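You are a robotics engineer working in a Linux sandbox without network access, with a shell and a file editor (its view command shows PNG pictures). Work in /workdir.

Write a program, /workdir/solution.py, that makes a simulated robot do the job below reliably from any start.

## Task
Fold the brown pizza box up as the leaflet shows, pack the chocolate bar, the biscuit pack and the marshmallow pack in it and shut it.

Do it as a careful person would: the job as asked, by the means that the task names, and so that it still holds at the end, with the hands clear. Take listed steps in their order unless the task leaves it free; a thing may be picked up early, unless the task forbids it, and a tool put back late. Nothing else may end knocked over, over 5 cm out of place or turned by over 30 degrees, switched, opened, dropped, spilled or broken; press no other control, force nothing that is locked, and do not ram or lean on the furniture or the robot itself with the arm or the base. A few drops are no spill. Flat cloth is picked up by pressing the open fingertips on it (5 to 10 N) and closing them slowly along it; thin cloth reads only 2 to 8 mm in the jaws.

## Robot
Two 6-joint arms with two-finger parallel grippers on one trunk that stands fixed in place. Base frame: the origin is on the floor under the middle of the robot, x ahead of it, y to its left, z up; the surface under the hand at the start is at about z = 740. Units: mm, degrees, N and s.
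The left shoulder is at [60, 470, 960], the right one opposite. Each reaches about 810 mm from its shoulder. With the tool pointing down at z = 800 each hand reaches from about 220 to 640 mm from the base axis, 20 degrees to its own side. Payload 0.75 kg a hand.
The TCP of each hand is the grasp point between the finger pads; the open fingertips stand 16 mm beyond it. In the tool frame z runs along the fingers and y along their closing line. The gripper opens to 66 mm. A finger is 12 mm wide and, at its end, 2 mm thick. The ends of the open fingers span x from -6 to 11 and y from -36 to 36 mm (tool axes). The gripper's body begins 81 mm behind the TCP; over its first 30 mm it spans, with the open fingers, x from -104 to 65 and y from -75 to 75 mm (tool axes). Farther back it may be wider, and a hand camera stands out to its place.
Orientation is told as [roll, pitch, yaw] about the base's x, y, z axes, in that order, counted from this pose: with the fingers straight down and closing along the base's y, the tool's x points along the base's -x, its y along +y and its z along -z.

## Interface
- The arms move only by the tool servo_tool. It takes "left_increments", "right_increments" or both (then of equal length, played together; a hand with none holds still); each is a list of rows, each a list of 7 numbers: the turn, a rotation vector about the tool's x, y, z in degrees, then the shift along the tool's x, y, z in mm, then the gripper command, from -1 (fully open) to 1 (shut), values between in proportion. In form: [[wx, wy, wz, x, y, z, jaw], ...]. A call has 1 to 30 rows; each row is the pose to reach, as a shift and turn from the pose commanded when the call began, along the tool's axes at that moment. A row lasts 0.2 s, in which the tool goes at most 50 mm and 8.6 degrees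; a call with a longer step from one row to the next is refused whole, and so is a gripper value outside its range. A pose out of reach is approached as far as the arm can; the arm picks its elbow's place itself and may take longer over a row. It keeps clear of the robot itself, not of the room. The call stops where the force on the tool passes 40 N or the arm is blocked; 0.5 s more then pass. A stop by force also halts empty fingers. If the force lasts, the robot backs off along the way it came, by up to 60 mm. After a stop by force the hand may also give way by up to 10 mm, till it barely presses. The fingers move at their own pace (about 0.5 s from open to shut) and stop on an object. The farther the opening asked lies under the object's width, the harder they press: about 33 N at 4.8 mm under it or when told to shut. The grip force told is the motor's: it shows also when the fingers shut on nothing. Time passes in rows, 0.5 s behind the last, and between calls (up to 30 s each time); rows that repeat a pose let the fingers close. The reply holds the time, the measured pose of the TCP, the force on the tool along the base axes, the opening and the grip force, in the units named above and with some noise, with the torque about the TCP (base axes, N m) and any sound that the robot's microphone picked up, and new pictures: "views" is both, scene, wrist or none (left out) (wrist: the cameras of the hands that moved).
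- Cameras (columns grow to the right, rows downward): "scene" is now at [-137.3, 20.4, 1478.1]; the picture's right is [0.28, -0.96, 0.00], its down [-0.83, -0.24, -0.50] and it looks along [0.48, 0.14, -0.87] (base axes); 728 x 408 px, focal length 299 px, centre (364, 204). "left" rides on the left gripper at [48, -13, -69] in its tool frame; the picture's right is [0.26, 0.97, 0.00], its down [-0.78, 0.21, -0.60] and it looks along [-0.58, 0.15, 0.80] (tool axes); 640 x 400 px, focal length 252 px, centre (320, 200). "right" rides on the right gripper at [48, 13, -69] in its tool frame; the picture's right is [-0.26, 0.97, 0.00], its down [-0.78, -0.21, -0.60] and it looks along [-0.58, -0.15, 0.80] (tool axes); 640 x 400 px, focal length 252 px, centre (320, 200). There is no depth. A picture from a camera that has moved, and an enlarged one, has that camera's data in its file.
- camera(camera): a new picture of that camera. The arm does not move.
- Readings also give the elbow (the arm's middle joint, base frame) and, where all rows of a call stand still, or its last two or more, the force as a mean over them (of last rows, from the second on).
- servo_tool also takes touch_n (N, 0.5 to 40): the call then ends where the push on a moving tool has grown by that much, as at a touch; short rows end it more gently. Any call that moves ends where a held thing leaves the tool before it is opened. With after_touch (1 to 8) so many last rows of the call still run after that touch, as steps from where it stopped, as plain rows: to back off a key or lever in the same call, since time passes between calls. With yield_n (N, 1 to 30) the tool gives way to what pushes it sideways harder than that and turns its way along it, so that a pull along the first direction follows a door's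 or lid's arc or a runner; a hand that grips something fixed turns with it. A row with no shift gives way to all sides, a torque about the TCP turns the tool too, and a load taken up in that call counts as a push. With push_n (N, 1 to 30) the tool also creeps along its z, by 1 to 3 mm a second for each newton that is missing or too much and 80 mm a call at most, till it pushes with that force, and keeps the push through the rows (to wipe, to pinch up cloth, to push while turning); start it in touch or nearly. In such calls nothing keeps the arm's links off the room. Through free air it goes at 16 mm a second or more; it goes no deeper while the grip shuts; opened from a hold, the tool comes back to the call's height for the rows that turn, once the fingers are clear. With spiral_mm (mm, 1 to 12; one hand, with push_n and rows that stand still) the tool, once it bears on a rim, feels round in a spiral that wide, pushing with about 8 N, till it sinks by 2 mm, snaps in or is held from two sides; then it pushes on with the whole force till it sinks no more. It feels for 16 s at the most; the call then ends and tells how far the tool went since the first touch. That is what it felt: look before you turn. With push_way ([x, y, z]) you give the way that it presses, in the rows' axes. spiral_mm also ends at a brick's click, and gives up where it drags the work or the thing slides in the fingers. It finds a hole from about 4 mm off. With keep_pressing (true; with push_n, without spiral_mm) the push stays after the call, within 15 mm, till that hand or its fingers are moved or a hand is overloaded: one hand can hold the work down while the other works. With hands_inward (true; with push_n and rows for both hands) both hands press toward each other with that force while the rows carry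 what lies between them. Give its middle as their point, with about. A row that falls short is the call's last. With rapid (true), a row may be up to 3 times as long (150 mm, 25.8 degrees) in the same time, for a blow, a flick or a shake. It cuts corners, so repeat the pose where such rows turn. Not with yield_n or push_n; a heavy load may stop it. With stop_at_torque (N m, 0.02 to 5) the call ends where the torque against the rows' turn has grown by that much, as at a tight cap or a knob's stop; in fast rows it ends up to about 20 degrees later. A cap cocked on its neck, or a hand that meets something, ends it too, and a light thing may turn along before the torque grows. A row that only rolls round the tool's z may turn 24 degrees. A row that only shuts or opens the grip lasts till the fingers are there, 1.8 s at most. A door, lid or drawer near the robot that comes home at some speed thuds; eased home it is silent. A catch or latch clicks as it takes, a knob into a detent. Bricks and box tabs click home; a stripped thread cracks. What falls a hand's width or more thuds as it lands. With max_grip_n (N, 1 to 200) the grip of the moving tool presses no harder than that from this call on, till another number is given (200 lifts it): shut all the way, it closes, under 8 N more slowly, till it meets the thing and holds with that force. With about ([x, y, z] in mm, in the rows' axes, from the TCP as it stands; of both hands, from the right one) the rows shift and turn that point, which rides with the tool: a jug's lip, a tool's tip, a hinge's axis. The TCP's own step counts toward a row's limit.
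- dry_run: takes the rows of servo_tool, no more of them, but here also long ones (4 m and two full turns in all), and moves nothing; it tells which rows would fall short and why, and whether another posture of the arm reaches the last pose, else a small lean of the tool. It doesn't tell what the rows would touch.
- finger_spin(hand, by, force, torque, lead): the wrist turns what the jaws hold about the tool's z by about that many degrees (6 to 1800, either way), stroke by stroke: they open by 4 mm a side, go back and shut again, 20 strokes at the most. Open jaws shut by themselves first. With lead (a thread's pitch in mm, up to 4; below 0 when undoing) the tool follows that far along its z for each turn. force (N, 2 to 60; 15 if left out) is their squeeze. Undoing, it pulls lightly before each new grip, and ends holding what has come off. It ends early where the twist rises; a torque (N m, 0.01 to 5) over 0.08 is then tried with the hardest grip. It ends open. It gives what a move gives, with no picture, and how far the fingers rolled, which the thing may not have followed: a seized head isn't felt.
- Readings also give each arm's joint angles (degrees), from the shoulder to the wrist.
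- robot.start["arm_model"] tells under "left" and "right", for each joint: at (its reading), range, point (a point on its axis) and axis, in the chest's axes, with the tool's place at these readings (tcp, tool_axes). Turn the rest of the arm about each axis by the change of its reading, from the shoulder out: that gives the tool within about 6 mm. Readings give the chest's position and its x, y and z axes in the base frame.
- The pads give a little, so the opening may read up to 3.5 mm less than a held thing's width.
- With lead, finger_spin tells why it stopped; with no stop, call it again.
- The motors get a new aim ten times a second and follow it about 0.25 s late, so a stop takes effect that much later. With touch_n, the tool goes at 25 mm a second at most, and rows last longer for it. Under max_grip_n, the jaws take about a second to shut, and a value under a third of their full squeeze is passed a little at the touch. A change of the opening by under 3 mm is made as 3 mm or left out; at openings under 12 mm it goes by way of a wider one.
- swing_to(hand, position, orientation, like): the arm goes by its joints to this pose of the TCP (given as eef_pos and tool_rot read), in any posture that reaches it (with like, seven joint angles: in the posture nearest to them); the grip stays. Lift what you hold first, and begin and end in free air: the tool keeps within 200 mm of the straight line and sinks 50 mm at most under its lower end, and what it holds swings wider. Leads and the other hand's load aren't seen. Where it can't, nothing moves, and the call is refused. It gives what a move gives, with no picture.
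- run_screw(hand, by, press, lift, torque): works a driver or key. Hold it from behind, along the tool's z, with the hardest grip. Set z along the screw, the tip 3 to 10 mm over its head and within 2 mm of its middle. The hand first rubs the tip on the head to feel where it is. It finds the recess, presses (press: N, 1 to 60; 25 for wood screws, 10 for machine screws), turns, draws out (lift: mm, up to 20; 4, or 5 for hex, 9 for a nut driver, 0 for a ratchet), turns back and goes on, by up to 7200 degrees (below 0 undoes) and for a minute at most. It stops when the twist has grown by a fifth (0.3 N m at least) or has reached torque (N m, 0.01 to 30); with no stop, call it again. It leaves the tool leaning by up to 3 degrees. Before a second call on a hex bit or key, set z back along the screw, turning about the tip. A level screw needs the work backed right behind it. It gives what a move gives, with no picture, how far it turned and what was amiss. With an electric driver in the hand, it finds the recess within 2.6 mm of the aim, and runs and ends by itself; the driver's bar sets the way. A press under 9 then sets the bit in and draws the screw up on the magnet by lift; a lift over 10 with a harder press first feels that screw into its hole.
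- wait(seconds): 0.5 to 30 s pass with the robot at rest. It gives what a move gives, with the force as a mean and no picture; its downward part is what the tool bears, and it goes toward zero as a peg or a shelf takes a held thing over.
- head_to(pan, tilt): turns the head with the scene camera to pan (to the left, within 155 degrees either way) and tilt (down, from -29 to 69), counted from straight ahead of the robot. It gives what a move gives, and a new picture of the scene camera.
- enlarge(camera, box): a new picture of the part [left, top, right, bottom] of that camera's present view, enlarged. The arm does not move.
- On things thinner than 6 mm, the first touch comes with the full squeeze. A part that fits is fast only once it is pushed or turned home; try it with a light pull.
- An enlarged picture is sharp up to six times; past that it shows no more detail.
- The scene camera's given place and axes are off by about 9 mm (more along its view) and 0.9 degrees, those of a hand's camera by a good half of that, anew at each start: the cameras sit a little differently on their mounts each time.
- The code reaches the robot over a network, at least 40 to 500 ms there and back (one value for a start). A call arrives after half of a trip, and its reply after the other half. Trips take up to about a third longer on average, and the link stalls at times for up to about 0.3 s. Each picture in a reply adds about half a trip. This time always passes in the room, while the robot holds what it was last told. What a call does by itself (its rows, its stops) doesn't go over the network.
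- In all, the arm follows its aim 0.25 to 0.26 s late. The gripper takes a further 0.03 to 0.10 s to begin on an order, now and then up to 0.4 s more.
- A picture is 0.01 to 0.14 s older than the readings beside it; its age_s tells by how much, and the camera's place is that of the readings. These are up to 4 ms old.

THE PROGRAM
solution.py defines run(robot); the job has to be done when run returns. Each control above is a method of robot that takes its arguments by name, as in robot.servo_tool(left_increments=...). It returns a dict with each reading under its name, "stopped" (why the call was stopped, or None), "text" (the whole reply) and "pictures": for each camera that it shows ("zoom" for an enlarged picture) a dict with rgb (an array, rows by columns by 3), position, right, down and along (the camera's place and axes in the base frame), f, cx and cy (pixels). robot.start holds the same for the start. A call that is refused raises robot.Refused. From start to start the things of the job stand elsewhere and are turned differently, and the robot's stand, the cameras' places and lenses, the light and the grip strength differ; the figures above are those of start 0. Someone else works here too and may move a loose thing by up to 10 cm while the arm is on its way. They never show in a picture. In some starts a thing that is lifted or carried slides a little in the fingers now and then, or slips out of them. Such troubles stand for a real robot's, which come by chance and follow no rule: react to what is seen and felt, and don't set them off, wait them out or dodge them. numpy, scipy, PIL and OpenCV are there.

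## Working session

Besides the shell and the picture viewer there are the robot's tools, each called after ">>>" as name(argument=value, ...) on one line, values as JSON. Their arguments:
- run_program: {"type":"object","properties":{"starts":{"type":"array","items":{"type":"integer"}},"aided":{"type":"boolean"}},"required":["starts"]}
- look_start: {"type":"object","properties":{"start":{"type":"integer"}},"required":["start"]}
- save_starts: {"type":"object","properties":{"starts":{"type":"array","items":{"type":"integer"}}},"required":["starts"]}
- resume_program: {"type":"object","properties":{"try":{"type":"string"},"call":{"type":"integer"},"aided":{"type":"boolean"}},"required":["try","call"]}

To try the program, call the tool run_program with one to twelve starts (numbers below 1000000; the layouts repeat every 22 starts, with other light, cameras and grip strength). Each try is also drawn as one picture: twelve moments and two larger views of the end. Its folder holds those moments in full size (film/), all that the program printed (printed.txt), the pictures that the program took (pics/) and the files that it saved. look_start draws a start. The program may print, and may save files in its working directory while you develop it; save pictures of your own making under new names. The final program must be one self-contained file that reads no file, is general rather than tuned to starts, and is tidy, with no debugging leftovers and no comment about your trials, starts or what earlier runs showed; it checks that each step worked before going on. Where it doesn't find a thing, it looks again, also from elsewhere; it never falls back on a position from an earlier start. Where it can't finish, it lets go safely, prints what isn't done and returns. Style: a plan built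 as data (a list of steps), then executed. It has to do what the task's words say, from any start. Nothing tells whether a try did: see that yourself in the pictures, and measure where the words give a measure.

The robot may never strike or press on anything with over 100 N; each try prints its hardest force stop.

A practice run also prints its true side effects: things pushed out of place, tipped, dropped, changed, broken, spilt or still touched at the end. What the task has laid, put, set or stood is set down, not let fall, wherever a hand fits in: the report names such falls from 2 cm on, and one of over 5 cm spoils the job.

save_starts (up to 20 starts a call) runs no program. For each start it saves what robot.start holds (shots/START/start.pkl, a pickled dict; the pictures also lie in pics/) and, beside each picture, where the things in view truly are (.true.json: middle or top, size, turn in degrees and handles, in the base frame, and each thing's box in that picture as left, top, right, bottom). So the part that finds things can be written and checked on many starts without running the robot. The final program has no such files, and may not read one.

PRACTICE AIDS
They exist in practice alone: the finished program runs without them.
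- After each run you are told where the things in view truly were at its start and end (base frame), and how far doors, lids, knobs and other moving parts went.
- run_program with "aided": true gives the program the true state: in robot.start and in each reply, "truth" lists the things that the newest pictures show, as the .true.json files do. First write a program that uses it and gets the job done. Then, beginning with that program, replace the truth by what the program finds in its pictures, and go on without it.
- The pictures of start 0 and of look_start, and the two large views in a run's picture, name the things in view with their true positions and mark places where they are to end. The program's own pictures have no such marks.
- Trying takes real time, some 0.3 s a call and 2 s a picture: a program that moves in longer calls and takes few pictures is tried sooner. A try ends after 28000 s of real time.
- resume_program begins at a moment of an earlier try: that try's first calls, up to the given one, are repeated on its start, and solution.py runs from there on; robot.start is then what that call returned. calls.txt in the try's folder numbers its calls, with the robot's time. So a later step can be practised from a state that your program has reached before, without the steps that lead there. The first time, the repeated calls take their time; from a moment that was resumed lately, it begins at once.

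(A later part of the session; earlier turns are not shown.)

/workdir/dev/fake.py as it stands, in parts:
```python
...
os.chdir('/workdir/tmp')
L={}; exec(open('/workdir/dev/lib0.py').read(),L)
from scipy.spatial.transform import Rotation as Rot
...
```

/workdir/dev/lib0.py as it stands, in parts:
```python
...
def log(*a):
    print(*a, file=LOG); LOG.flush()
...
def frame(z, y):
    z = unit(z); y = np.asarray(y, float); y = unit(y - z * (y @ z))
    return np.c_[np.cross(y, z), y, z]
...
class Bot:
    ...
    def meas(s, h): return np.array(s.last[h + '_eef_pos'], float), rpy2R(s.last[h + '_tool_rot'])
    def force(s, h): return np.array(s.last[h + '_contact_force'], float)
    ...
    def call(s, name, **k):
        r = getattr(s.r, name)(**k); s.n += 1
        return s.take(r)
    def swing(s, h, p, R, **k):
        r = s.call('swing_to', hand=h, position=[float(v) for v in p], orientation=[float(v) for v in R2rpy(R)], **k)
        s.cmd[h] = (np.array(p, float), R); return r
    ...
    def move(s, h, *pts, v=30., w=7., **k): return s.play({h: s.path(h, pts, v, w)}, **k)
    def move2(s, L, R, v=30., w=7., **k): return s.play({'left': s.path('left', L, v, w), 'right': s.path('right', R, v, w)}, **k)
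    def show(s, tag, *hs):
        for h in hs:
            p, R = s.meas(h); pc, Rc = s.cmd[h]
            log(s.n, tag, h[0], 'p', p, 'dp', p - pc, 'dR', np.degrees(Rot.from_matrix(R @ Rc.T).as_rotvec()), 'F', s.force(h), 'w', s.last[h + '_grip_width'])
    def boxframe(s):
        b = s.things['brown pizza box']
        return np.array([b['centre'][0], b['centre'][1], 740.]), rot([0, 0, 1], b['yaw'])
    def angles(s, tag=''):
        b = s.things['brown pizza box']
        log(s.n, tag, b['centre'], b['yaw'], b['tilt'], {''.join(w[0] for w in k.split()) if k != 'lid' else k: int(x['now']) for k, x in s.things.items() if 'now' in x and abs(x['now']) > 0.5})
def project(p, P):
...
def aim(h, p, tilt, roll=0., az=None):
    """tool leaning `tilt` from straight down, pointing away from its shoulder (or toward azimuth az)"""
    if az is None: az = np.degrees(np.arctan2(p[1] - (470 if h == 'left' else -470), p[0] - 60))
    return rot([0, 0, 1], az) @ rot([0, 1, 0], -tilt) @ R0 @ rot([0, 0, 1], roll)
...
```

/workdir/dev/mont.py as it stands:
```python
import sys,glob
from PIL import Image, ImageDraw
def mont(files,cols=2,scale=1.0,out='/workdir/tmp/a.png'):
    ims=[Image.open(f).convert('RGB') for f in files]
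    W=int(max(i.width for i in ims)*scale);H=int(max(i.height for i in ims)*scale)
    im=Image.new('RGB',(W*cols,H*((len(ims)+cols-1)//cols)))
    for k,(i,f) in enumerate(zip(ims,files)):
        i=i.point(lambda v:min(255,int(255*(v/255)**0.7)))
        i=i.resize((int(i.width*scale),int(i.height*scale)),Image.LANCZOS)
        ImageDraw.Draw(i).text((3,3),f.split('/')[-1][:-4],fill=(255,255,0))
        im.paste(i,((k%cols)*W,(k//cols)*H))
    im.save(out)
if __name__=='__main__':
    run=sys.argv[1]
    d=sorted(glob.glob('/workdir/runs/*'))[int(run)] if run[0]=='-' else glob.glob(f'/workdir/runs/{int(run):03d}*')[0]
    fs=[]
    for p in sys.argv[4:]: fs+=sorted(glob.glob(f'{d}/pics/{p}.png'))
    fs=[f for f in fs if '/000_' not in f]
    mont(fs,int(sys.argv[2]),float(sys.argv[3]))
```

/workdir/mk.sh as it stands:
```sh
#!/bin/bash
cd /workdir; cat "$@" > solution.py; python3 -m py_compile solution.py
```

View /workdir/tmp/a.png

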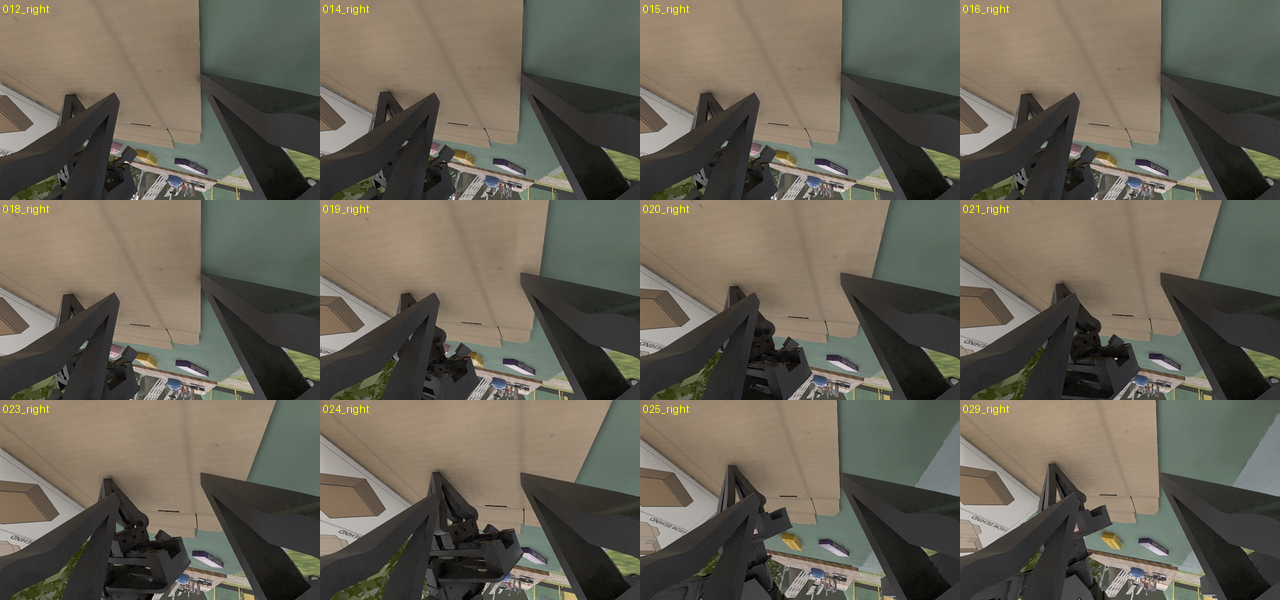

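```bash
cd /workdir; python3 - <<'E'
s=open('dev/lib0.py').read()
s=s.replace("int(x['now']) for k","round(x['now'],1) for k")
s=s.replace("    def show(s,","""    def press(s, h, n=15, rows=5):
        R = s.cmd[h][1]
        r = s.move(h, *[(None,)] * rows, push_n=n, push_way=[float(v) for v in R.T @ [0, 0, -1]], keep_pressing=True)
        return r
    def show(s,""")
open('dev/lib0.py','w').write(s)
E
cat > dev/e6.py <<'E'
def main(b):
    c,B=b.boxframe()
    W=lambda *P: c+B@np.array(P,float)
    def tcp(P,R,y=0): return W(*P)-R@[2.5,y,16]
    pic=b.call('head_to',pan=0,tilt=55)['pictures']['scene']
    RL=aim('left',W(0,0,0),40,az=-60)
    b.move('right',([330,-300,1000],))
    b.swing('left',tcp((-20,-15,80),RL),RL)
    b.move('left',(tcp((-20,-15,30),RL),None,1))
    b.move('left',(tcp((-20,-15,-20),RL),),v=5,touch_n=4); b.show('touch','left')
    b.press('left',25,8); b.show('press','left')
    for tilt,push in ((25,50),(25,50),(35,50),(35,60)):
        t=np.radians(tilt)
        R=frame(B@[-np.sin(t),-0.3,-np.cos(t)],B@[np.cos(t),0,-np.sin(t)])
        b.move('right',(tcp((150,10,40),R,33),R,-1))
        b.move('right',(tcp((150,10,-20),R,33),),v=5,touch_n=2); b.show('touch','right')
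        p0=b.cmd['right'][0]-[0,0,3]
        b.move('right',(p0+B@[-push,0,0],),v=4,views='wrist'); b.show('in','right'); b.angles()
        b.move('right',(p0+B@[-push,0,28],),v=6,views='wrist'); b.show('up','right'); b.angles()
        if b.things['right side']['now']>8: break
    for a in (45,60,75,90,105,120):
        x,z=91.5+35*np.cos(np.radians(a)),35*np.sin(np.radians(a))
        b.move('right',(tcp((x-25,10,z+8),R,33),),v=5,views='wrist'); b.show(str(a),'right'); b.angles()
        if a in (60,90,120):
            b.move('right',(tcp((135,10,z+8),R,33),),v=8,views='wrist'); b.angles('rel')
    b.call('wait',seconds=30); b.call('camera',camera='right'); b.angles('30s')
E
./mk.sh dev/lib0.py dev/e6.py; python3 dev/fake.py 3
```

```text
start 3 calls 33
```

>>> run_program(starts=[3], aided=true)

```text
start 3: the program ran to its end; ended at 102 s after 33 calls; force stops 0; side effects: treat box is still touched; picture: runs/012_start3/film.png
truly, at the start (base frame, mm): brown pizza box middle [472.0, -42.0, 741.0], turned -180.0 degrees; chocolate bar middle [362.0, 315.0, 748.0], turned -61.0 degrees; brown pizza box inside top [472.0, -44.0, 743.0], turned -180.0 degrees; biscuit pack middle [511.0, 312.0, 751.0], turned -92.0 degrees; marshmallow pack middle [621.0, 256.0, 751.0], turned 51.0 degrees; brown pizza box right side middle [355.0, -43.0, 741.0], turned to 0.0 degrees (shut 90.0, open 0.0); brown pizza box right back ear middle [356.0, -165.0, 741.0], turned to 0.0 degrees (shut 90.0, open 0.0); brown pizza box back wall middle [473.0, -165.0, 741.0], turned to -0.0 degrees (shut 90.0, open 0.0); brown pizza box right front ear middle [354.0, 79.0, 741.0], turned to -0.0 degrees (shut 90.0, open 0.0); brown pizza box right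 lid wing middle [367.0, -286.0, 741.0], turned to 0.0 degrees (shut 90.0, open 0.0); brown pizza box front wall middle [471.0, 80.0, 741.0], turned to -0.0 degrees (shut 90.0, open 0.0); brown pizza box inner wall middle [471.0, 137.0, 741.0], turned to 0.0 degrees (shut 90.0, open 0.0); brown pizza box wall top middle [471.0, 109.0, 741.0], turned to -0.0 degrees (shut 90.0, open 0.0); brown pizza box lid middle [474.0, -282.0, 741.0], turned to -0.0 degrees (shut 90.0, open 0.0); brown pizza box left side middle [589.0, -41.0, 741.0], turned to 0.0 degrees (shut 90.0, open 0.0); brown pizza box left back ear middle [590.0, -163.0, 741.0], turned to 0.0 degrees (shut 90.0, open 0.0)
truly, at the end (base frame, mm): brown pizza box middle [492.0, -56.0, 741.0], turned 179.0 degrees; chocolate bar middle [362.0, 315.0, 748.0], turned -61.0 degrees; brown pizza box inside top [492.0, -58.0, 743.0], turned 179.0 degrees; biscuit pack middle [511.0, 312.0, 751.0], turned -92.0 degrees; marshmallow pack middle [621.0, 256.0, 751.0], turned 51.0 degrees; brown pizza box right side middle [375.0, -55.0, 742.0], turned to 0.8 degrees (shut 90.0, open 0.0); brown pizza box front wall middle [494.0, 66.0, 742.0], turned to 0.0 degrees (shut 90.0, open 0.0); brown pizza box left side middle [610.0, -57.0, 742.0], turned to 0.4 degrees (shut 90.0, open 0.0); brown pizza box wall top middle [494.0, 95.0, 742.0], turned to -0.0 degrees (shut 90.0, open 0.0); brown pizza box right back ear middle [374.0, -177.0, 742.0], turned to 0.0 degrees (shut 90.0, open 0.0); brown pizza box right front ear middle [377.0, 68.0, 742.0], turned to 0.0 degrees (shut 90.0, open 0.0); brown pizza box left front ear middle [611.0, 65.0, 742.0], turned to 0.0 degrees (shut 90.0, open 0.0); brown pizza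 box back wall middle [491.0, -178.0, 741.0], turned to 0.0 degrees (shut 90.0, open 0.0); brown pizza box inner wall middle [494.0, 124.0, 742.0], turned to -0.0 degrees (shut 90.0, open 0.0); brown pizza box left back ear middle [608.0, -179.0, 742.0], turned to 0.0 degrees (shut 90.0, open 0.0); brown pizza box right lid wing middle [383.0, -298.0, 742.0], turned to 0.0 degrees (shut 90.0, open 0.0)
truly, parts that move: brown pizza box right side turns from 90 (shut) to 0 (open) degrees: 0 at the start, 0 to 0.8 on the way, 0.8 at the end; brown pizza box right back ear turns from 90 (shut) to 0 (open) degrees: 0 at the start, 0 to 0 on the way, 0 at the end; brown pizza box back wall turns from 90 (shut) to 0 (open) degrees: -0 at the start, -0 to -0 on the way, 0 at the end; brown pizza box right front ear turns from 90 (shut) to 0 (open) degrees: -0 at the start, -0 to -0 on the way, 0 at the end; brown pizza box right lid wing turns from 90 (shut) to 0 (open) degrees: 0 at the start, 0 to 0 on the way, 0 at the end; brown pizza box front wall turns from 90 (shut) to 0 (open) degrees: -0 at the start, -0 to -0 on the way, 0 at the end; brown pizza box inner wall turns from 90 (shut) to 0 (open) degrees: 0 at the start, 0 to 0 on the way, -0 at the end; brown pizza box wall top turns from 90 (shut) to 0 (open) degrees: -0 at the start, -0 to -0 on the way, -0 at the end
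```

```bash
cd /workdir; d=$(ls -d runs/* | tail -1); cut -c1-140 $d/log.txt; python3 dev/mont.py -1 5 0.45 '*right'
```

```text
   STOP 5 stopped in row 3 (left hand): the force on the tool changed by as much as was asked; the commanded pose now li
5 touch l p [482.3 -14.4 764.8] dp [-5.5  5.4  0. ] dR [1.5 1.3 0.1] F [ 0.4 -0.4 -2.1] w 0.0
6 press l p [491.6 -25.4 761.2] dp [ 3.8 -5.6 -3.6] dR [-1.3 -1.   0.2] F [-8.1  8.8 21.2] w 0.0
   STOP 8 stopped in row 9 (right hand): the force on the tool changed by as much as was asked; the commanded pose now l
8 touch r p [344.  -55.8 771.5] dp [-1.1 -1.6  0. ] dR [-0.7  0.6 -0.2] F [-1.1 -1.4  3.8] w 65.5
9 in r p [369.3 -44.3 771.4] dp [-25.8   9.9   2.9] dR [-1.1  1.   2.5] F [-19.1 -16.2  18.9] w 65.9
9  [491.0, -55.0, 741.0] 179.0 0 {}
10 up r p [392.7 -60.9 782.6] dp [ -2.4  -6.7 -13.9] dR [-1.7  1.5 -0.4] F [ 0.3 -0.7 -4. ] w 65.9
10  [492.0, -55.0, 741.0] 179.0 0 {'rs': 0.8}
   STOP 12 stopped in row 4 (right hand): the force on the tool changed by as much as was asked; the commanded pose now l
12 touch r p [345.6 -53.7 799. ] dp [0.5 0.5 0. ] dR [-0.4  0.5 -0.4] F [ 1.6  2.9 -1.9] w 65.9
13 in r p [392.6 -54.8 799.9] dp [-2.5 -0.6  3.9] dR [-0.3  0.6  0. ] F [-3.4 -4.2  1.2] w 65.9
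13  [492.0, -55.0, 741.0] 179.0 0 {'rs': 0.8}
14 up r p [390.4 -58.  813.4] dp [ -4.7  -3.8 -10.6] dR [-1.6  1.5  0. ] F [ 0.4  0.3 -4.2] w 65.9
14  [492.0, -55.0, 741.0] 179.0 0 {'rs': 0.8}
   STOP 16 stopped in row 4 (right hand): the force on the tool changed by as much as was asked; the commanded pose now l
16 touch r p [338.  -54.8 802.8] dp [-1.8 -0.6  0. ] dR [-1.1  0.8 -0. ] F [ 0.8 -0.3 -3.2] w 65.9
17 in r p [387.6 -55.7 808.2] dp [-2.2 -1.5  8.4] dR [-0.6  0.5 -0.1] F [-3.4 -4.1  2.1] w 65.9
17  [492.0, -56.0, 741.0] 179.0 0 {'rs': 0.8}
18 up r p [385.4 -57.2 821.8] dp [-4.4 -3.  -6. ] dR [-1.6  1.4  0.1] F [ 0.5 -0.9 -3.8] w 65.9
18  [492.0, -56.0, 741.0] 179.0 0 {'rs': 0.8}
   STOP 20 stopped in row 5 (right hand): the force on the tool changed by as much as was asked; the commanded pose now l
20 touch r p [339.8 -53.2 807.6] dp [-0.  1.  0.] dR [-0.2  0.5 -0.3] F [ 0.1  0.8 -2.8] w 65.9
21 in r p [399.5 -54.3 811.9] dp [-0.3 -0.1  7.3] dR [ 0.2  0.2 -0.5] F [-3.  -4.7  1.3] w 65.9
21  [492.0, -56.0, 741.0] 179.0 0 {'rs': 0.8}
22 up r p [397.2 -55.6 824.8] dp [-2.6 -1.4 -7.8] dR [-0.9  1.1 -0.2] F [ 0.   0.4 -3.1] w 65.9
22  [492.0, -56.0, 741.0] 179.0 0 {'rs': 0.8}
23 45 r p [401.4 -51.6 816.2] dp [ 2.8  2.6 11.4] dR [ 0.7 -0.1 -0.6] F [-0.1  0.   2.5] w 65.9
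23  [492.0, -56.0, 741.0] 179.0 0 {'rs': 0.8}
24 60 r p [404.4 -54.  815.7] dp [-1.4  0.2  5.3] dR [ 0.   0.3 -0.4] F [-2.3 -3.7  1.4] w 65.9
24  [492.0, -56.0, 741.0] 179.0 0 {'rs': 0.8}
25 rel [492.0, -56.0, 741.0] 179.0 0 {'rs': 0.8}
26 75 r p [413.2 -53.8 821.3] dp [-1.1  0.4  7.4] dR [ 0.   0.3 -0.5] F [-3.1 -3.4  1.8] w 65.9
26  [492.0, -56.0, 741.0] 179.0 0 {'rs': 0.8}
27 90 r p [421.6 -54.2 822.4] dp [-1.7  0.   7.3] dR [ 0.   0.3 -0.4] F [-3.8 -3.7  2.1] w 65.9
27  [492.0, -56.0, 741.0] 179.0 0 {'rs': 0.8}
28 rel [492.0, -56.0, 741.0] 179.0 0 {'rs': 0.8}
29 105 r p [431.1 -55.  820.4] dp [-1.3 -0.8  6.5] dR [ 0.   0.3 -0.5] F [-3.4 -4.1  1.9] w 65.9
29  [492.0, -56.0, 741.0] 179.0 0 {'rs': 0.8}
30 120 r p [438.7 -53.6 817.4] dp [-2.1  0.6  7. ] dR [ 0.1  0.3 -0.5] F [-3.3 -3.7  1.1] w 65.9
30  [492.0, -56.0, 741.0] 179.0 0 {'rs': 0.8}
31 rel [492.0, -56.0, 741.0] 179.0 0 {'rs': 0.8}
33 30s [492.0, -56.0, 741.0] 179.0 0 {'rs': 0.8}
```

View /workdir/tmp/a.png

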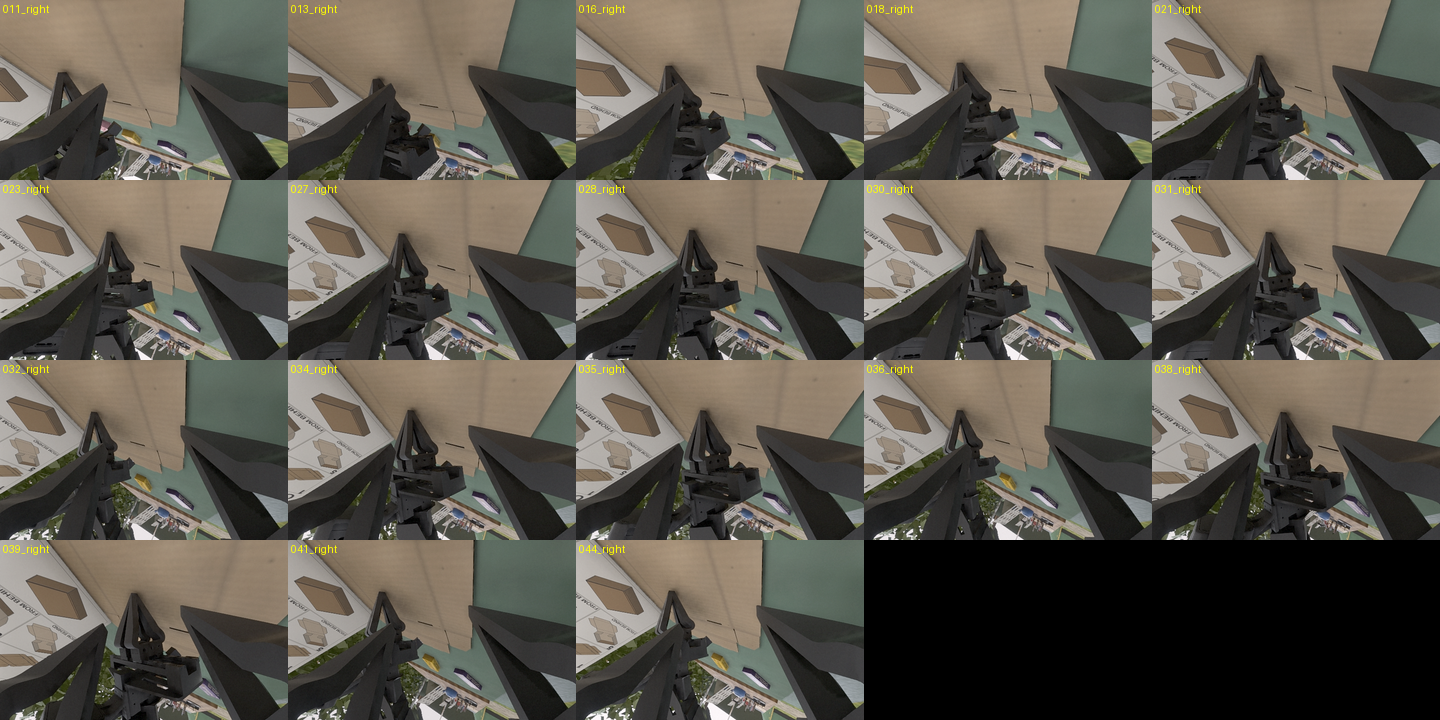

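```bash
cd /workdir
cat > dev/e7.py <<'E'
def main(b):
    c,B=b.boxframe()
    W=lambda *P: c+B@np.array(P,float)
    def tcp(P,R,y=0): return W(*P)-R@[2.5,y,16]
    def mv(*a,**k): return b.move2([(None,)],a,**k)
    def st(tag,R):
        log(tag,'tip',B.T@(b.meas('right')[0]+R@[2.5,33,16]-c),'dp',B.T@(b.meas('right')[0]-b.cmd['right'][0]),'Fl',b.force('left')[2]); b.angles('     ')
    pic=b.call('head_to',pan=0,tilt=55)['pictures']['scene']
    RL=aim('left',W(0,0,0),40,az=-60)
    b.move('right',([330,-300,1000],))
    b.swing('left',tcp((-20,-15,80),RL),RL)
    b.move('left',(tcp((-20,-15,30),RL),None,1))
    b.move('left',(tcp((-20,-15,-22),RL),),v=8); b.show('touch','left')
    for name,P,D,tilt,push in (('right side',(150,10),(-1,0),25,32),('right side',(150,10),(-1,0),35,32),('right back ear',(122,170),(0,-1),25,32)):
        t=np.radians(tilt); D=B@np.r_[D,0]; up=np.array([0,0,1.])
        R=frame(D*np.sin(t)-up*np.cos(t)+(B@[0,-.3,0] if name=='right side' else 0),-D*np.cos(t)-up*np.sin(t))
        mv((b.cmd['right'][0]+[0,0,30],),(tcp((*P,50),R,33),R,-1))
        mv((tcp((*P,-8),R,33),),v=8)
        p0=b.cmd['right'][0].copy(); p0[2]=b.meas('right')[0][2]-3; st('down',R)
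        mv((p0,),(p0+D*push,),v=4,views='wrist'); st('in',R)
        mv((p0+D*push+up*10,),v=2)
        for z in (14,18,22,28):
            mv((p0+D*push+up*z,),v=.3,views='wrist'); st(z,R)
        if b.things[name]['now']>8: break
E
./mk.sh dev/lib0.py dev/e7.py; python3 dev/fake.py 3
```

```text
4 rows: call 22 right ['roll'] p[ 347.5 -188.9  818.4] D351 q[  34.   18.    0.  121.   40.   33. -178.]
5 rows: call 23 right ['roll'] p[ 347.5 -188.9  782.2] D348 q[ 34.  24.   0. 121.  47.  28. 173.]
3 rows: call 24 right ['roll'] p[ 347.5 -156.9  757.4] D368 q[ 39.  30.   0. 116.  50.  26. 174.]
5 rows: call 25 right ['roll'] p[ 347.5 -156.9  767.4] D368 q[ 39.  29.   0. 117.  48.  27. 177.]
14 rows: call 26 right ['roll'] p[ 347.5 -156.9  771.4] D367 q[ 39.  28.   0. 117.  47.  27. 178.]
14 rows: call 27 right ['roll'] p[ 347.5 -156.9  775.4] D367 q[ 39.  27.   0. 117.  46.  27. 179.]
14 rows: call 28 right ['roll'] p[ 347.5 -156.9  779.4] D367 q[ 39.  27.   0. 117.  45.  28. 180.]
20 rows: call 29 right ['roll'] p[ 347.5 -156.9  785.4] D367 q[  39.   26.    0.  117.   44.   29. -179.]
start 3 calls 29
```

>>> run_program(starts=[3], aided=true)

```text
start 3: the program ran to its end; ended at 92 s after 29 calls; force stops 0; side effects: treat box is still touched; picture: runs/013_start3/film.png
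truly, at the start (base frame, mm): brown pizza box middle [472.0, -42.0, 741.0], turned -180.0 degrees; chocolate bar middle [362.0, 315.0, 748.0], turned -61.0 degrees; brown pizza box inside top [472.0, -44.0, 743.0], turned -180.0 degrees; biscuit pack middle [511.0, 312.0, 751.0], turned -92.0 degrees; marshmallow pack middle [621.0, 256.0, 751.0], turned 51.0 degrees; brown pizza box right side middle [355.0, -43.0, 741.0], turned to 0.0 degrees (shut 90.0, open 0.0); brown pizza box right back ear middle [356.0, -165.0, 741.0], turned to 0.0 degrees (shut 90.0, open 0.0); brown pizza box back wall middle [473.0, -165.0, 741.0], turned to -0.0 degrees (shut 90.0, open 0.0); brown pizza box right front ear middle [354.0, 79.0, 741.0], turned to -0.0 degrees (shut 90.0, open 0.0); brown pizza box right lid wing middle [367.0, -286.0, 741.0], turned to 0.0 degrees (shut 90.0, open 0.0); brown pizza box front wall middle [471.0, 80.0, 741.0], turned to -0.0 degrees (shut 90.0, open 0.0); brown pizza box inner wall middle [471.0, 137.0, 741.0], turned to 0.0 degrees (shut 90.0, open 0.0); brown pizza box wall top middle [471.0, 109.0, 741.0], turned to -0.0 degrees (shut 90.0, open 0.0); brown pizza box lid middle [474.0, -282.0, 741.0], turned to -0.0 degrees (shut 90.0, open 0.0); brown pizza box left side middle [589.0, -41.0, 741.0], turned to 0.0 degrees (shut 90.0, open 0.0); brown pizza box left back ear middle [590.0, -163.0, 741.0], turned to 0.0 degrees (shut 90.0, open 0.0)
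truly, at the end (base frame, mm): brown pizza box middle [488.0, -57.0, 741.0], turned -179.0 degrees; chocolate bar middle [362.0, 315.0, 748.0], turned -61.0 degrees; brown pizza box inside top [488.0, -58.0, 743.0], turned -179.0 degrees; biscuit pack middle [511.0, 312.0, 751.0], turned -92.0 degrees; marshmallow pack middle [621.0, 256.0, 751.0], turned 51.0 degrees; brown pizza box front wall middle [487.0, 66.0, 742.0], turned to 0.0 degrees (shut 90.0, open 0.0); brown pizza box left side middle [605.0, -56.0, 742.0], turned to 0.3 degrees (shut 90.0, open 0.0); brown pizza box wall top middle [486.0, 95.0, 742.0], turned to -0.0 degrees (shut 90.0, open 0.0); brown pizza box right side middle [371.0, -58.0, 742.0], turned to 0.8 degrees (shut 90.0, open 0.0); brown pizza box right back ear middle [372.0, -179.0, 742.0], turned to 0.0 degrees (shut 90.0, open 0.0); brown pizza box back wall middle [489.0, -179.0, 741.0], turned to 0.0 degrees (shut 90.0, open 0.0); brown pizza box inner wall middle [486.0, 123.0, 742.0], turned to -0.0 degrees (shut 90.0, open 0.0); brown pizza box right front ear middle [370.0, 65.0, 742.0], turned to 0.0 degrees (shut 90.0, open 0.0); brown pizza box left back ear middle [606.0, -177.0, 742.0], turned to 0.0 degrees (shut 90.0, open 0.0); brown pizza box right lid wing middle [383.0, -300.0, 742.0], turned to 0.0 degrees (shut 90.0, open 0.0); brown pizza box lid middle [490.0, -296.0, 741.0], turned to -0.0 degrees (shut 90.0, open 0.0)
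truly, parts that move: brown pizza box right side turns from 90 (shut) to 0 (open) degrees: 0 at the start, 0 to 3.1 on the way, 0.8 at the end; brown pizza box right back ear turns from 90 (shut) to 0 (open) degrees: 0 at the start, 0 to 0 on the way, 0 at the end; brown pizza box back wall turns from 90 (shut) to 0 (open) degrees: -0 at the start, -0 to -0 on the way, 0 at the end; brown pizza box right front ear turns from 90 (shut) to 0 (open) degrees: -0 at the start, -0 to -0 on the way, 0 at the end; brown pizza box right lid wing turns from 90 (shut) to 0 (open) degrees: 0 at the start, 0 to 0 on the way, 0 at the end; brown pizza box front wall turns from 90 (shut) to 0 (open) degrees: -0 at the start, -0 to -0 on the way, 0 at the end; brown pizza box inner wall turns from 90 (shut) to 0 (open) degrees: 0 at the start, 0 to 0 on the way, -0 at the end; brown pizza box wall top turns from 90 (shut) to 0 (open) degrees: -0 at the start, -0 to -0 on the way, -0 at the end
```

```bash
cd /workdir; d=$(ls -d runs/* | tail -1); cut -c1-140 $d/log.txt; python3 dev/mont.py -1 5 0.45 '*right'
```

```text
5 touch l p [494.2 -28.3 761.2] dp [ 6.4 -8.5 29.3] dR [-2.1 -1.8  0.2] F [-10.1  10.7  26.1] w 0.0
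down tip [150.3   8.8   3.6] dp [ 0.3 -1.2 11.6] Fl 25.3
7       [484.0, -56.0, 741.0] -179.0 0 {}
in tip [132.7   5.1   3.3] dp [14.7 -4.9  2.7] Fl 22.7
8       [485.0, -56.0, 741.0] -179.0 0 {}
14 tip [131.9   5.7   4.5] dp [ 13.9  -4.3 -10.1] Fl 23.8
10       [486.0, -56.0, 741.0] -179.0 0 {'rs': 1.4}
18 tip [131.4   6.6   5.8] dp [ 13.4  -3.4 -12.8] Fl 23.9
11       [486.0, -57.0, 741.0] -179.0 0 {'rs': 2.2}
22 tip [119.5  12.6  13.2] dp [ 1.5  2.6 -9.4] Fl 24.1
12       [486.0, -57.0, 741.0] -179.0 0 {'rs': 0.7}
28 tip [119.1  12.2  19.6] dp [ 1.1  2.2 -9. ] Fl 24.2
13       [486.0, -57.0, 741.0] -179.0 0 {'rs': 0.7}
down tip [149.1   7.    3.4] dp [-0.9 -3.  11.4] Fl 23.0
15       [486.0, -57.0, 741.0] -179.0 0 {'rs': 0.7}
in tip [133.7   2.8   3.3] dp [15.7 -7.2  2.9] Fl 19.8
16       [487.0, -56.0, 741.0] -179.0 0 {}
14 tip [132.6   4.1   3.6] dp [ 14.6  -5.9 -10.8] Fl 21.2
18       [488.0, -56.0, 741.0] -179.0 0 {'rs': 0.7}
18 tip [132.2   4.2   5.7] dp [ 14.2  -5.8 -12.7] Fl 22.1
19       [488.0, -56.0, 741.0] -179.0 0 {'rs': 3.1}
22 tip [119.7  12.4  12.6] dp [ 1.7  2.4 -9.8] Fl 23.0
20       [488.0, -56.0, 741.0] -179.0 0 {'rs': 0.9}
28 tip [119.2  12.1  19.1] dp [ 1.2  2.1 -9.3] Fl 22.6
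21       [488.0, -56.0, 741.0] -179.0 0 {'rs': 0.9}
down tip [122.8 163.2  41.5] dp [ 0.8 -6.8 49.5] Fl 21.8
23       [488.0, -56.0, 741.0] -179.0 0 {'rs': 0.9}
in tip [121.2 132.5  86.9] dp [-0.8 -5.5 48.4] Fl 21.5
24       [488.0, -56.0, 741.0] -179.0 0 {'rs': 0.9}
14 tip [122.8 133.1  90.7] dp [ 0.8 -4.9 38.2] Fl 22.3
26       [488.0, -57.0, 741.0] -179.0 0 {'rs': 0.9}
18 tip [122.7 133.   94.7] dp [ 0.7 -5.  38.2] Fl 21.7
27       [488.0, -57.0, 741.0] -179.0 0 {'rs': 0.9}
22 tip [122.8 132.7  98.9] dp [ 0.8 -5.3 38.4] Fl 21.7
28       [488.0, -57.0, 741.0] -179.0 0 {'rs': 0.9}
28 tip [122.9 132.6 104.6] dp [ 0.9 -5.4 38.1] Fl 21.0
29       [488.0, -57.0, 741.0] -179.0 0 {'rs': 0.8}
```

View /workdir/tmp/a.png

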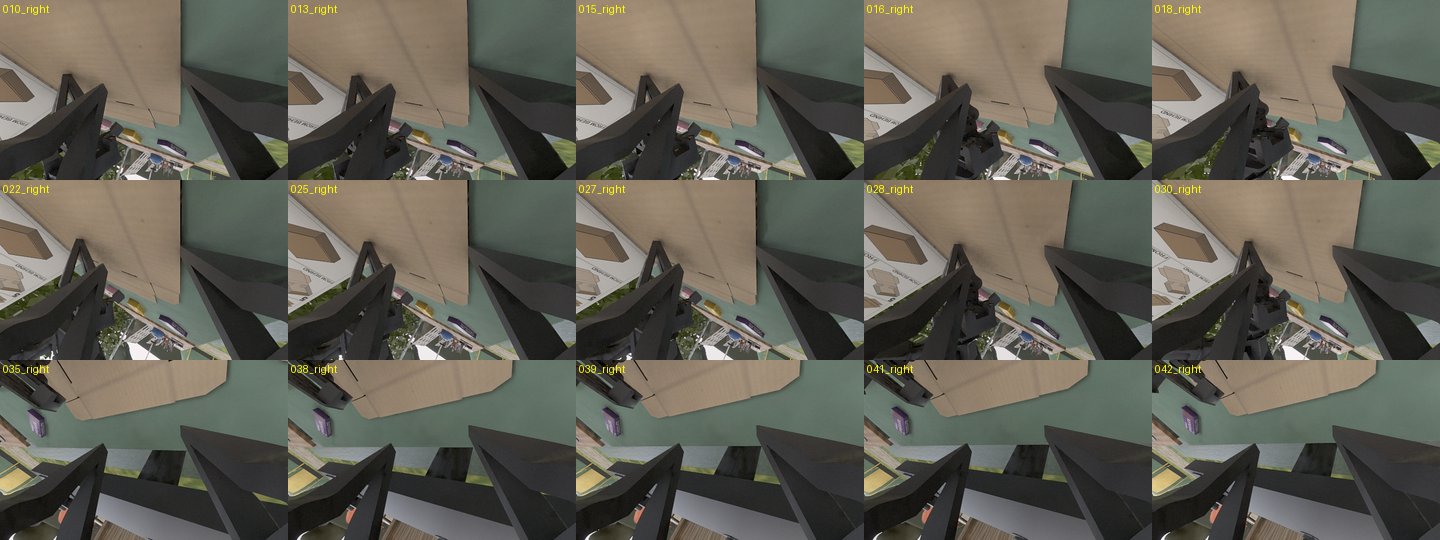

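```bash
cd /workdir
cat > dev/e8.py <<'E'
def main(b):
    c,B=b.boxframe()
    W=lambda *P: c+B@np.array(P,float)
    def tcp(P,R,y=0): return W(*P)-R@[2.5,y,16]
    def mv(*a,**k): return b.move2([(None,)],a,**k)
    def st(tag,R):
        log(tag,'tip',B.T@(b.meas('right')[0]+R@[2.5,-33,16]-c),'dp',B.T@(b.meas('right')[0]-b.cmd['right'][0]),'F',b.force('right')); b.angles('     ')
    pic=b.call('head_to',pan=0,tilt=55)['pictures']['scene']
    RL=aim('left',W(0,0,0),45,az=-70)
    b.move('right',([330,-300,1000],))
    b.swing('left',tcp((115,-30,80),RL),RL)
    b.move('left',(tcp((115,-30,30),RL),None,1))
    b.move('left',(tcp((115,-30,-10),RL),),v=8); b.show('touch','left')
    c,B=(b.call('camera',camera='scene'),b.boxframe())[1]
    name,P,D,tilt,push='right back ear',(118,166),(0,-1),30,32
    t=np.radians(tilt); D=B@np.r_[D,0]; up=np.array([0,0,1.])
    R=frame(D*np.sin(t)-up*np.cos(t),D*np.cos(t)+up*np.sin(t))
    mv((tcp((*P,50),R,-33),R,-1))
    mv((tcp((*P,-8),R,-33),),v=8,views='wrist')
    p0=b.cmd['right'][0].copy(); p0[2]=b.meas('right')[0][2]-3; st('down',R)
    mv((p0,),(p0+D*push,),v=4,views='wrist'); st('in',R)
    mv((p0+D*push+up*10,),v=2)
    for z in (16,22,28):
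        mv((p0+D*push+up*z,),v=.5,views='wrist'); st(z,R)
    for y,z in ((128,28),(115,38),(100,42),(85,42),(65,38)):
        mv((tcp((118,y,z),R,-33),),v=3,views='wrist'); st((y,z),R)
        if y<120:
            mv((tcp((118,140,z-10),R,-33),),v=8,views='wrist'); b.angles('  rel')
    for i in range(2):
        b.call('wait',seconds=30); b.call('camera',camera='right'); b.angles('30s')
E
./mk.sh dev/lib0.py dev/e8.py; python3 dev/fake.py 3
```

```text
start 3 calls 26
```

>>> run_program(starts=[3], aided=true)

```text
start 3: the program ran to its end; ended at 122 s after 26 calls; force stops 0; side effects: treat box right side is still touched; picture: runs/014_start3/film.png
truly, at the start (base frame, mm): brown pizza box middle [472.0, -42.0, 741.0], turned -180.0 degrees; chocolate bar middle [362.0, 315.0, 748.0], turned -61.0 degrees; brown pizza box inside top [472.0, -44.0, 743.0], turned -180.0 degrees; biscuit pack middle [511.0, 312.0, 751.0], turned -92.0 degrees; marshmallow pack middle [621.0, 256.0, 751.0], turned 51.0 degrees; brown pizza box right side middle [355.0, -43.0, 741.0], turned to 0.0 degrees (shut 90.0, open 0.0); brown pizza box right back ear middle [356.0, -165.0, 741.0], turned to 0.0 degrees (shut 90.0, open 0.0); brown pizza box back wall middle [473.0, -165.0, 741.0], turned to -0.0 degrees (shut 90.0, open 0.0); brown pizza box right front ear middle [354.0, 79.0, 741.0], turned to -0.0 degrees (shut 90.0, open 0.0); brown pizza box right lid wing middle [367.0, -286.0, 741.0], turned to 0.0 degrees (shut 90.0, open 0.0); brown pizza box front wall middle [471.0, 80.0, 741.0], turned to -0.0 degrees (shut 90.0, open 0.0); brown pizza box inner wall middle [471.0, 137.0, 741.0], turned to 0.0 degrees (shut 90.0, open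 0.0); brown pizza box wall top middle [471.0, 109.0, 741.0], turned to -0.0 degrees (shut 90.0, open 0.0); brown pizza box lid middle [474.0, -282.0, 741.0], turned to -0.0 degrees (shut 90.0, open 0.0); brown pizza box left side middle [589.0, -41.0, 741.0], turned to 0.0 degrees (shut 90.0, open 0.0); brown pizza box left back ear middle [590.0, -163.0, 741.0], turned to 0.0 degrees (shut 90.0, open 0.0)
truly, at the end (base frame, mm): brown pizza box middle [480.0, -46.0, 742.0], turned -178.0 degrees; chocolate bar middle [362.0, 315.0, 748.0], turned -61.0 degrees; brown pizza box inside top [480.0, -48.0, 743.0], turned -178.0 degrees; biscuit pack middle [511.0, 312.0, 751.0], turned -92.0 degrees; marshmallow pack middle [621.0, 256.0, 751.0], turned 51.0 degrees; brown pizza box right side middle [363.0, -50.0, 741.0], turned to -0.0 degrees (shut 90.0, open 0.0); brown pizza box right back ear middle [368.0, -172.0, 742.0], turned to 0.1 degrees (shut 90.0, open 0.0); brown pizza box right front ear middle [359.0, 72.0, 742.0], turned to 0.1 degrees (shut 90.0, open 0.0); brown pizza box back wall middle [484.0, -168.0, 742.0], turned to -0.0 degrees (shut 90.0, open 0.0); brown pizza box right lid wing middle [382.0, -292.0, 742.0], turned to 0.0 degrees (shut 90.0, open 0.0); brown pizza box front wall middle [476.0, 76.0, 742.0], turned to 0.0 degrees (shut 90.0, open 0.0); brown pizza box wall top middle [475.0, 105.0, 742.0], turned to -0.0 degrees (shut 90.0, open 0.0); brown pizza box lid middle [489.0, -285.0, 742.0], turned to 0.0 degrees (shut 90.0, open 0.0); brown pizza box inner wall middle [474.0, 134.0, 742.0], turned to -0.0 degrees (shut 90.0, open 0.0); brown pizza box left back ear middle [601.0, -163.0, 742.0], turned to 0.0 degrees (shut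 90.0, open 0.0); brown pizza box left side middle [597.0, -42.0, 742.0], turned to -0.0 degrees (shut 90.0, open 0.0)
truly, parts that move: brown pizza box right side turns from 90 (shut) to 0 (open) degrees: 0 at the start, 0 to 0 on the way, -0 at the end; brown pizza box right back ear turns from 90 (shut) to 0 (open) degrees: 0 at the start, 0 to 11.1 on the way, 0.1 at the end; brown pizza box back wall turns from 90 (shut) to 0 (open) degrees: -0 at the start, -0 to -0 on the way, -0 at the end; brown pizza box right front ear turns from 90 (shut) to 0 (open) degrees: -0 at the start, -0 to 0.1 on the way, 0.1 at the end; brown pizza box right lid wing turns from 90 (shut) to 0 (open) degrees: 0 at the start, 0 to 0 on the way, 0 at the end; brown pizza box front wall turns from 90 (shut) to 0 (open) degrees: -0 at the start, -0 to -0 on the way, 0 at the end; brown pizza box inner wall turns from 90 (shut) to 0 (open) degrees: 0 at the start, 0 to 0 on the way, -0 at the end; brown pizza box wall top turns from 90 (shut) to 0 (open) degrees: -0 at the start, -0 to -0 on the way, -0 at the end
```

```bash
cd /workdir; d=$(ls -d runs/* | tail -1); cut -c1-140 $d/log.txt; python3 dev/mont.py -1 5 0.45 '*right'
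```

```text
5 touch l p [359.3 -12.1 764.6] dp [ 5.6 -9.1 21.5] dR [-2.3 -1.1 -0. ] F [-1.6  3.5 20.3] w 0.0
down tip [116.8 162.   -0.4] dp [-1.2 -4.   7.6] F [-6.1 -5.7 13.5]
8       [479.0, -52.0, 742.0] -179.0 0 {}
in tip [111.3 148.6  -0.5] dp [-6.7 14.6  2.9] F [ -7.  -14.9  11.2]
9       [480.0, -46.0, 742.0] -178.0 0 {}
16 tip [111.6 147.2   3.5] dp [-6.4 13.2 -9.1] F [ 1.6 -6.  -3.7]
11       [480.0, -46.0, 742.0] -178.0 0 {'rbe': 4.0}
22 tip [112.  146.2  10.7] dp [-6.  12.2 -7.9] F [ 1.1 -4.7 -3.1]
12       [480.0, -46.0, 742.0] -178.0 0 {'rbe': 11.1}
28 tip [121.8 134.1  18.3] dp [ 3.8  0.1 -6.3] F [ 0.3  1.5 -4.1]
13       [480.0, -46.0, 742.0] -178.0 0 {}
(128, 28) tip [122.4 129.3  20.1] dp [ 4.4  1.3 -7.9] F [ 0.7  0.4 -4.4]
14       [480.0, -46.0, 742.0] -178.0 0 {}
(115, 38) tip [121.6 116.7  30. ] dp [ 3.6  1.7 -8. ] F [-0.6 -0.2 -3.9]
15       [480.0, -46.0, 742.0] -178.0 0 {}
16   rel [480.0, -46.0, 742.0] -178.0 0 {}
(100, 42) tip [119.2 101.1  40.5] dp [ 1.2  1.1 -1.5] F [-2.9 -2.3 -1.7]
17       [480.0, -46.0, 742.0] -178.0 0 {}
18   rel [480.0, -46.0, 742.0] -178.0 0 {}
(85, 42) tip [118.3  84.8  45.3] dp [ 0.3 -0.2  3.3] F [-3.5 -2.9  1. ]
19       [480.0, -46.0, 742.0] -178.0 0 {}
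20   rel [480.0, -46.0, 742.0] -178.0 0 {}
(65, 38) tip [118.1  65.3  40.6] dp [0.1 0.3 2.6] F [-3.3 -2.8  0.9]
21       [480.0, -46.0, 742.0] -178.0 0 {}
22   rel [480.0, -46.0, 742.0] -178.0 0 {}
24 30s [480.0, -46.0, 742.0] -178.0 0 {}
26 30s [480.0, -46.0, 742.0] -178.0 0 {}
```

View /workdir/tmp/a.png

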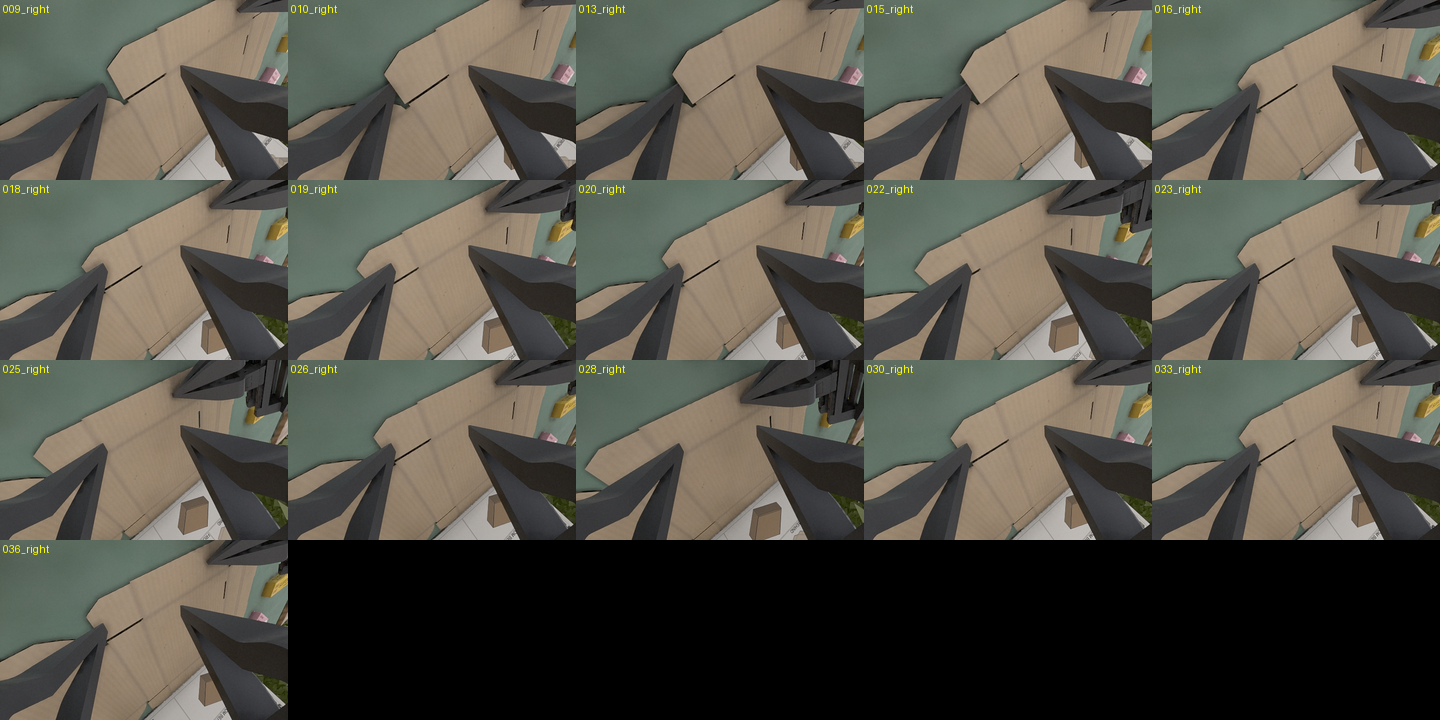

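```bash
cd /workdir
cat > dev/e9.py <<'E'
def main(b):
    c,B=b.boxframe()
    W=lambda *P: c+B@np.array(P,float)
    def tcp(P,R,y=0): return W(*P)-R@[2.5,y,16]
    def mv(*a,**k): return b.move2([(None,)],a,**k)
    def st(tag,R,y):
        log(tag,'tip',B.T@(b.meas('right')[0]+R@[2.5,y,16]-c),'dp',B.T@(b.meas('right')[0]-b.cmd['right'][0]),'F',B.T@b.force('right')); b.angles('     ')
    pic=b.call('head_to',pan=0,tilt=55)['pictures']['scene']
    RL=aim('left',W(0,0,0),45,az=-70)
    b.move('right',([330,-300,1000],))
    b.swing('left',tcp((115,-30,80),RL),RL)
    b.move('left',(tcp((115,-30,30),RL),None,1))
    b.move('left',(tcp((115,-30,-15),RL),),v=8); b.show('touch','left')
    c,B=(b.call('camera',camera='scene'),b.boxframe())[1]
    name,P,D,tilt,push='right back ear',(118,166),(0,-1),15,44
    t=np.radians(tilt); D=B@np.r_[D,0]; up=np.array([0,0,1.])
    R=frame(D*np.sin(t)-up*np.cos(t),D*np.cos(t)+up*np.sin(t))
    mv((tcp((*P,50),R,-33),R,-1))
    mv((tcp((*P,-8),R,-33),),v=8)
    p0=b.cmd['right'][0].copy(); p0[2]=b.meas('right')[0][2]-3
    mv((p0,),(p0+D*push,),v=4,views='wrist'); st('in',R,-33)
    for a in (10,20,30,45,60):
        r=30
        mv((tcp((118,93+r*np.cos(np.radians(a)),10+r*np.sin(np.radians(a))),R,-33),),v=1.5,views='wrist'); st(a,R,-33)
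    mv((tcp((118,170,40),R,-33),),v=8,views='wrist'); b.angles('  rel')
    mv((tcp((130,170,140),R,-33),))
    b.move('left',(tcp((40,-30,40),RL),)); b.move('left',(tcp((0,20,30),RL),),(tcp((0,20,-5),RL),),v=8)
    b.move('left',(tcp((90,20,-5),RL),),v=5)
    c,B=(b.call('camera',camera='scene'),b.boxframe())[1]; b.angles('dragged')
    b.move('left',(b.cmd['left'][0]+[0,0,50],),(tcp((-30,-25,30),RL),),(tcp((-30,-25,-15),RL),),v=8)
    c,B=(b.call('camera',camera='scene'),b.boxframe())[1]
    t=np.radians(25); R=frame(B@[-np.sin(t),-0.3,-np.cos(t)],B@[np.cos(t),0,-np.sin(t)])
    mv((tcp((170,10,60),R,0),R,1))
    mv((tcp((170,10,-25),R,0),),(tcp((140,10,-25),R,0),),v=6,views='wrist'); st('under',R,0)
    for x,z,rel in ((132,-10,0),(128,0,0),(124,10,0),(115,18,1),(100,25,1),(85,30,1),(70,32,1),(50,32,1)):
        mv((tcp((x,10,z),R,0),),v=3,views='wrist'); st((x,z),R,0)
        if rel:
            mv((tcp((175,10,z-5),R,0),),v=8,views='wrist'); b.angles('  rel')
            mv((tcp((175,10,-5),R,0),),(tcp((125,10,5),R,0),),v=8)
    mv((tcp((175,10,20),R,0),),v=8)
    for i in range(2):
        b.call('wait',seconds=30); b.call('camera',camera='right'); b.angles('30s')
E
./mk.sh dev/lib0.py dev/e9.py; python3 dev/fake.py 3
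```

```text
start 3 calls 47
```

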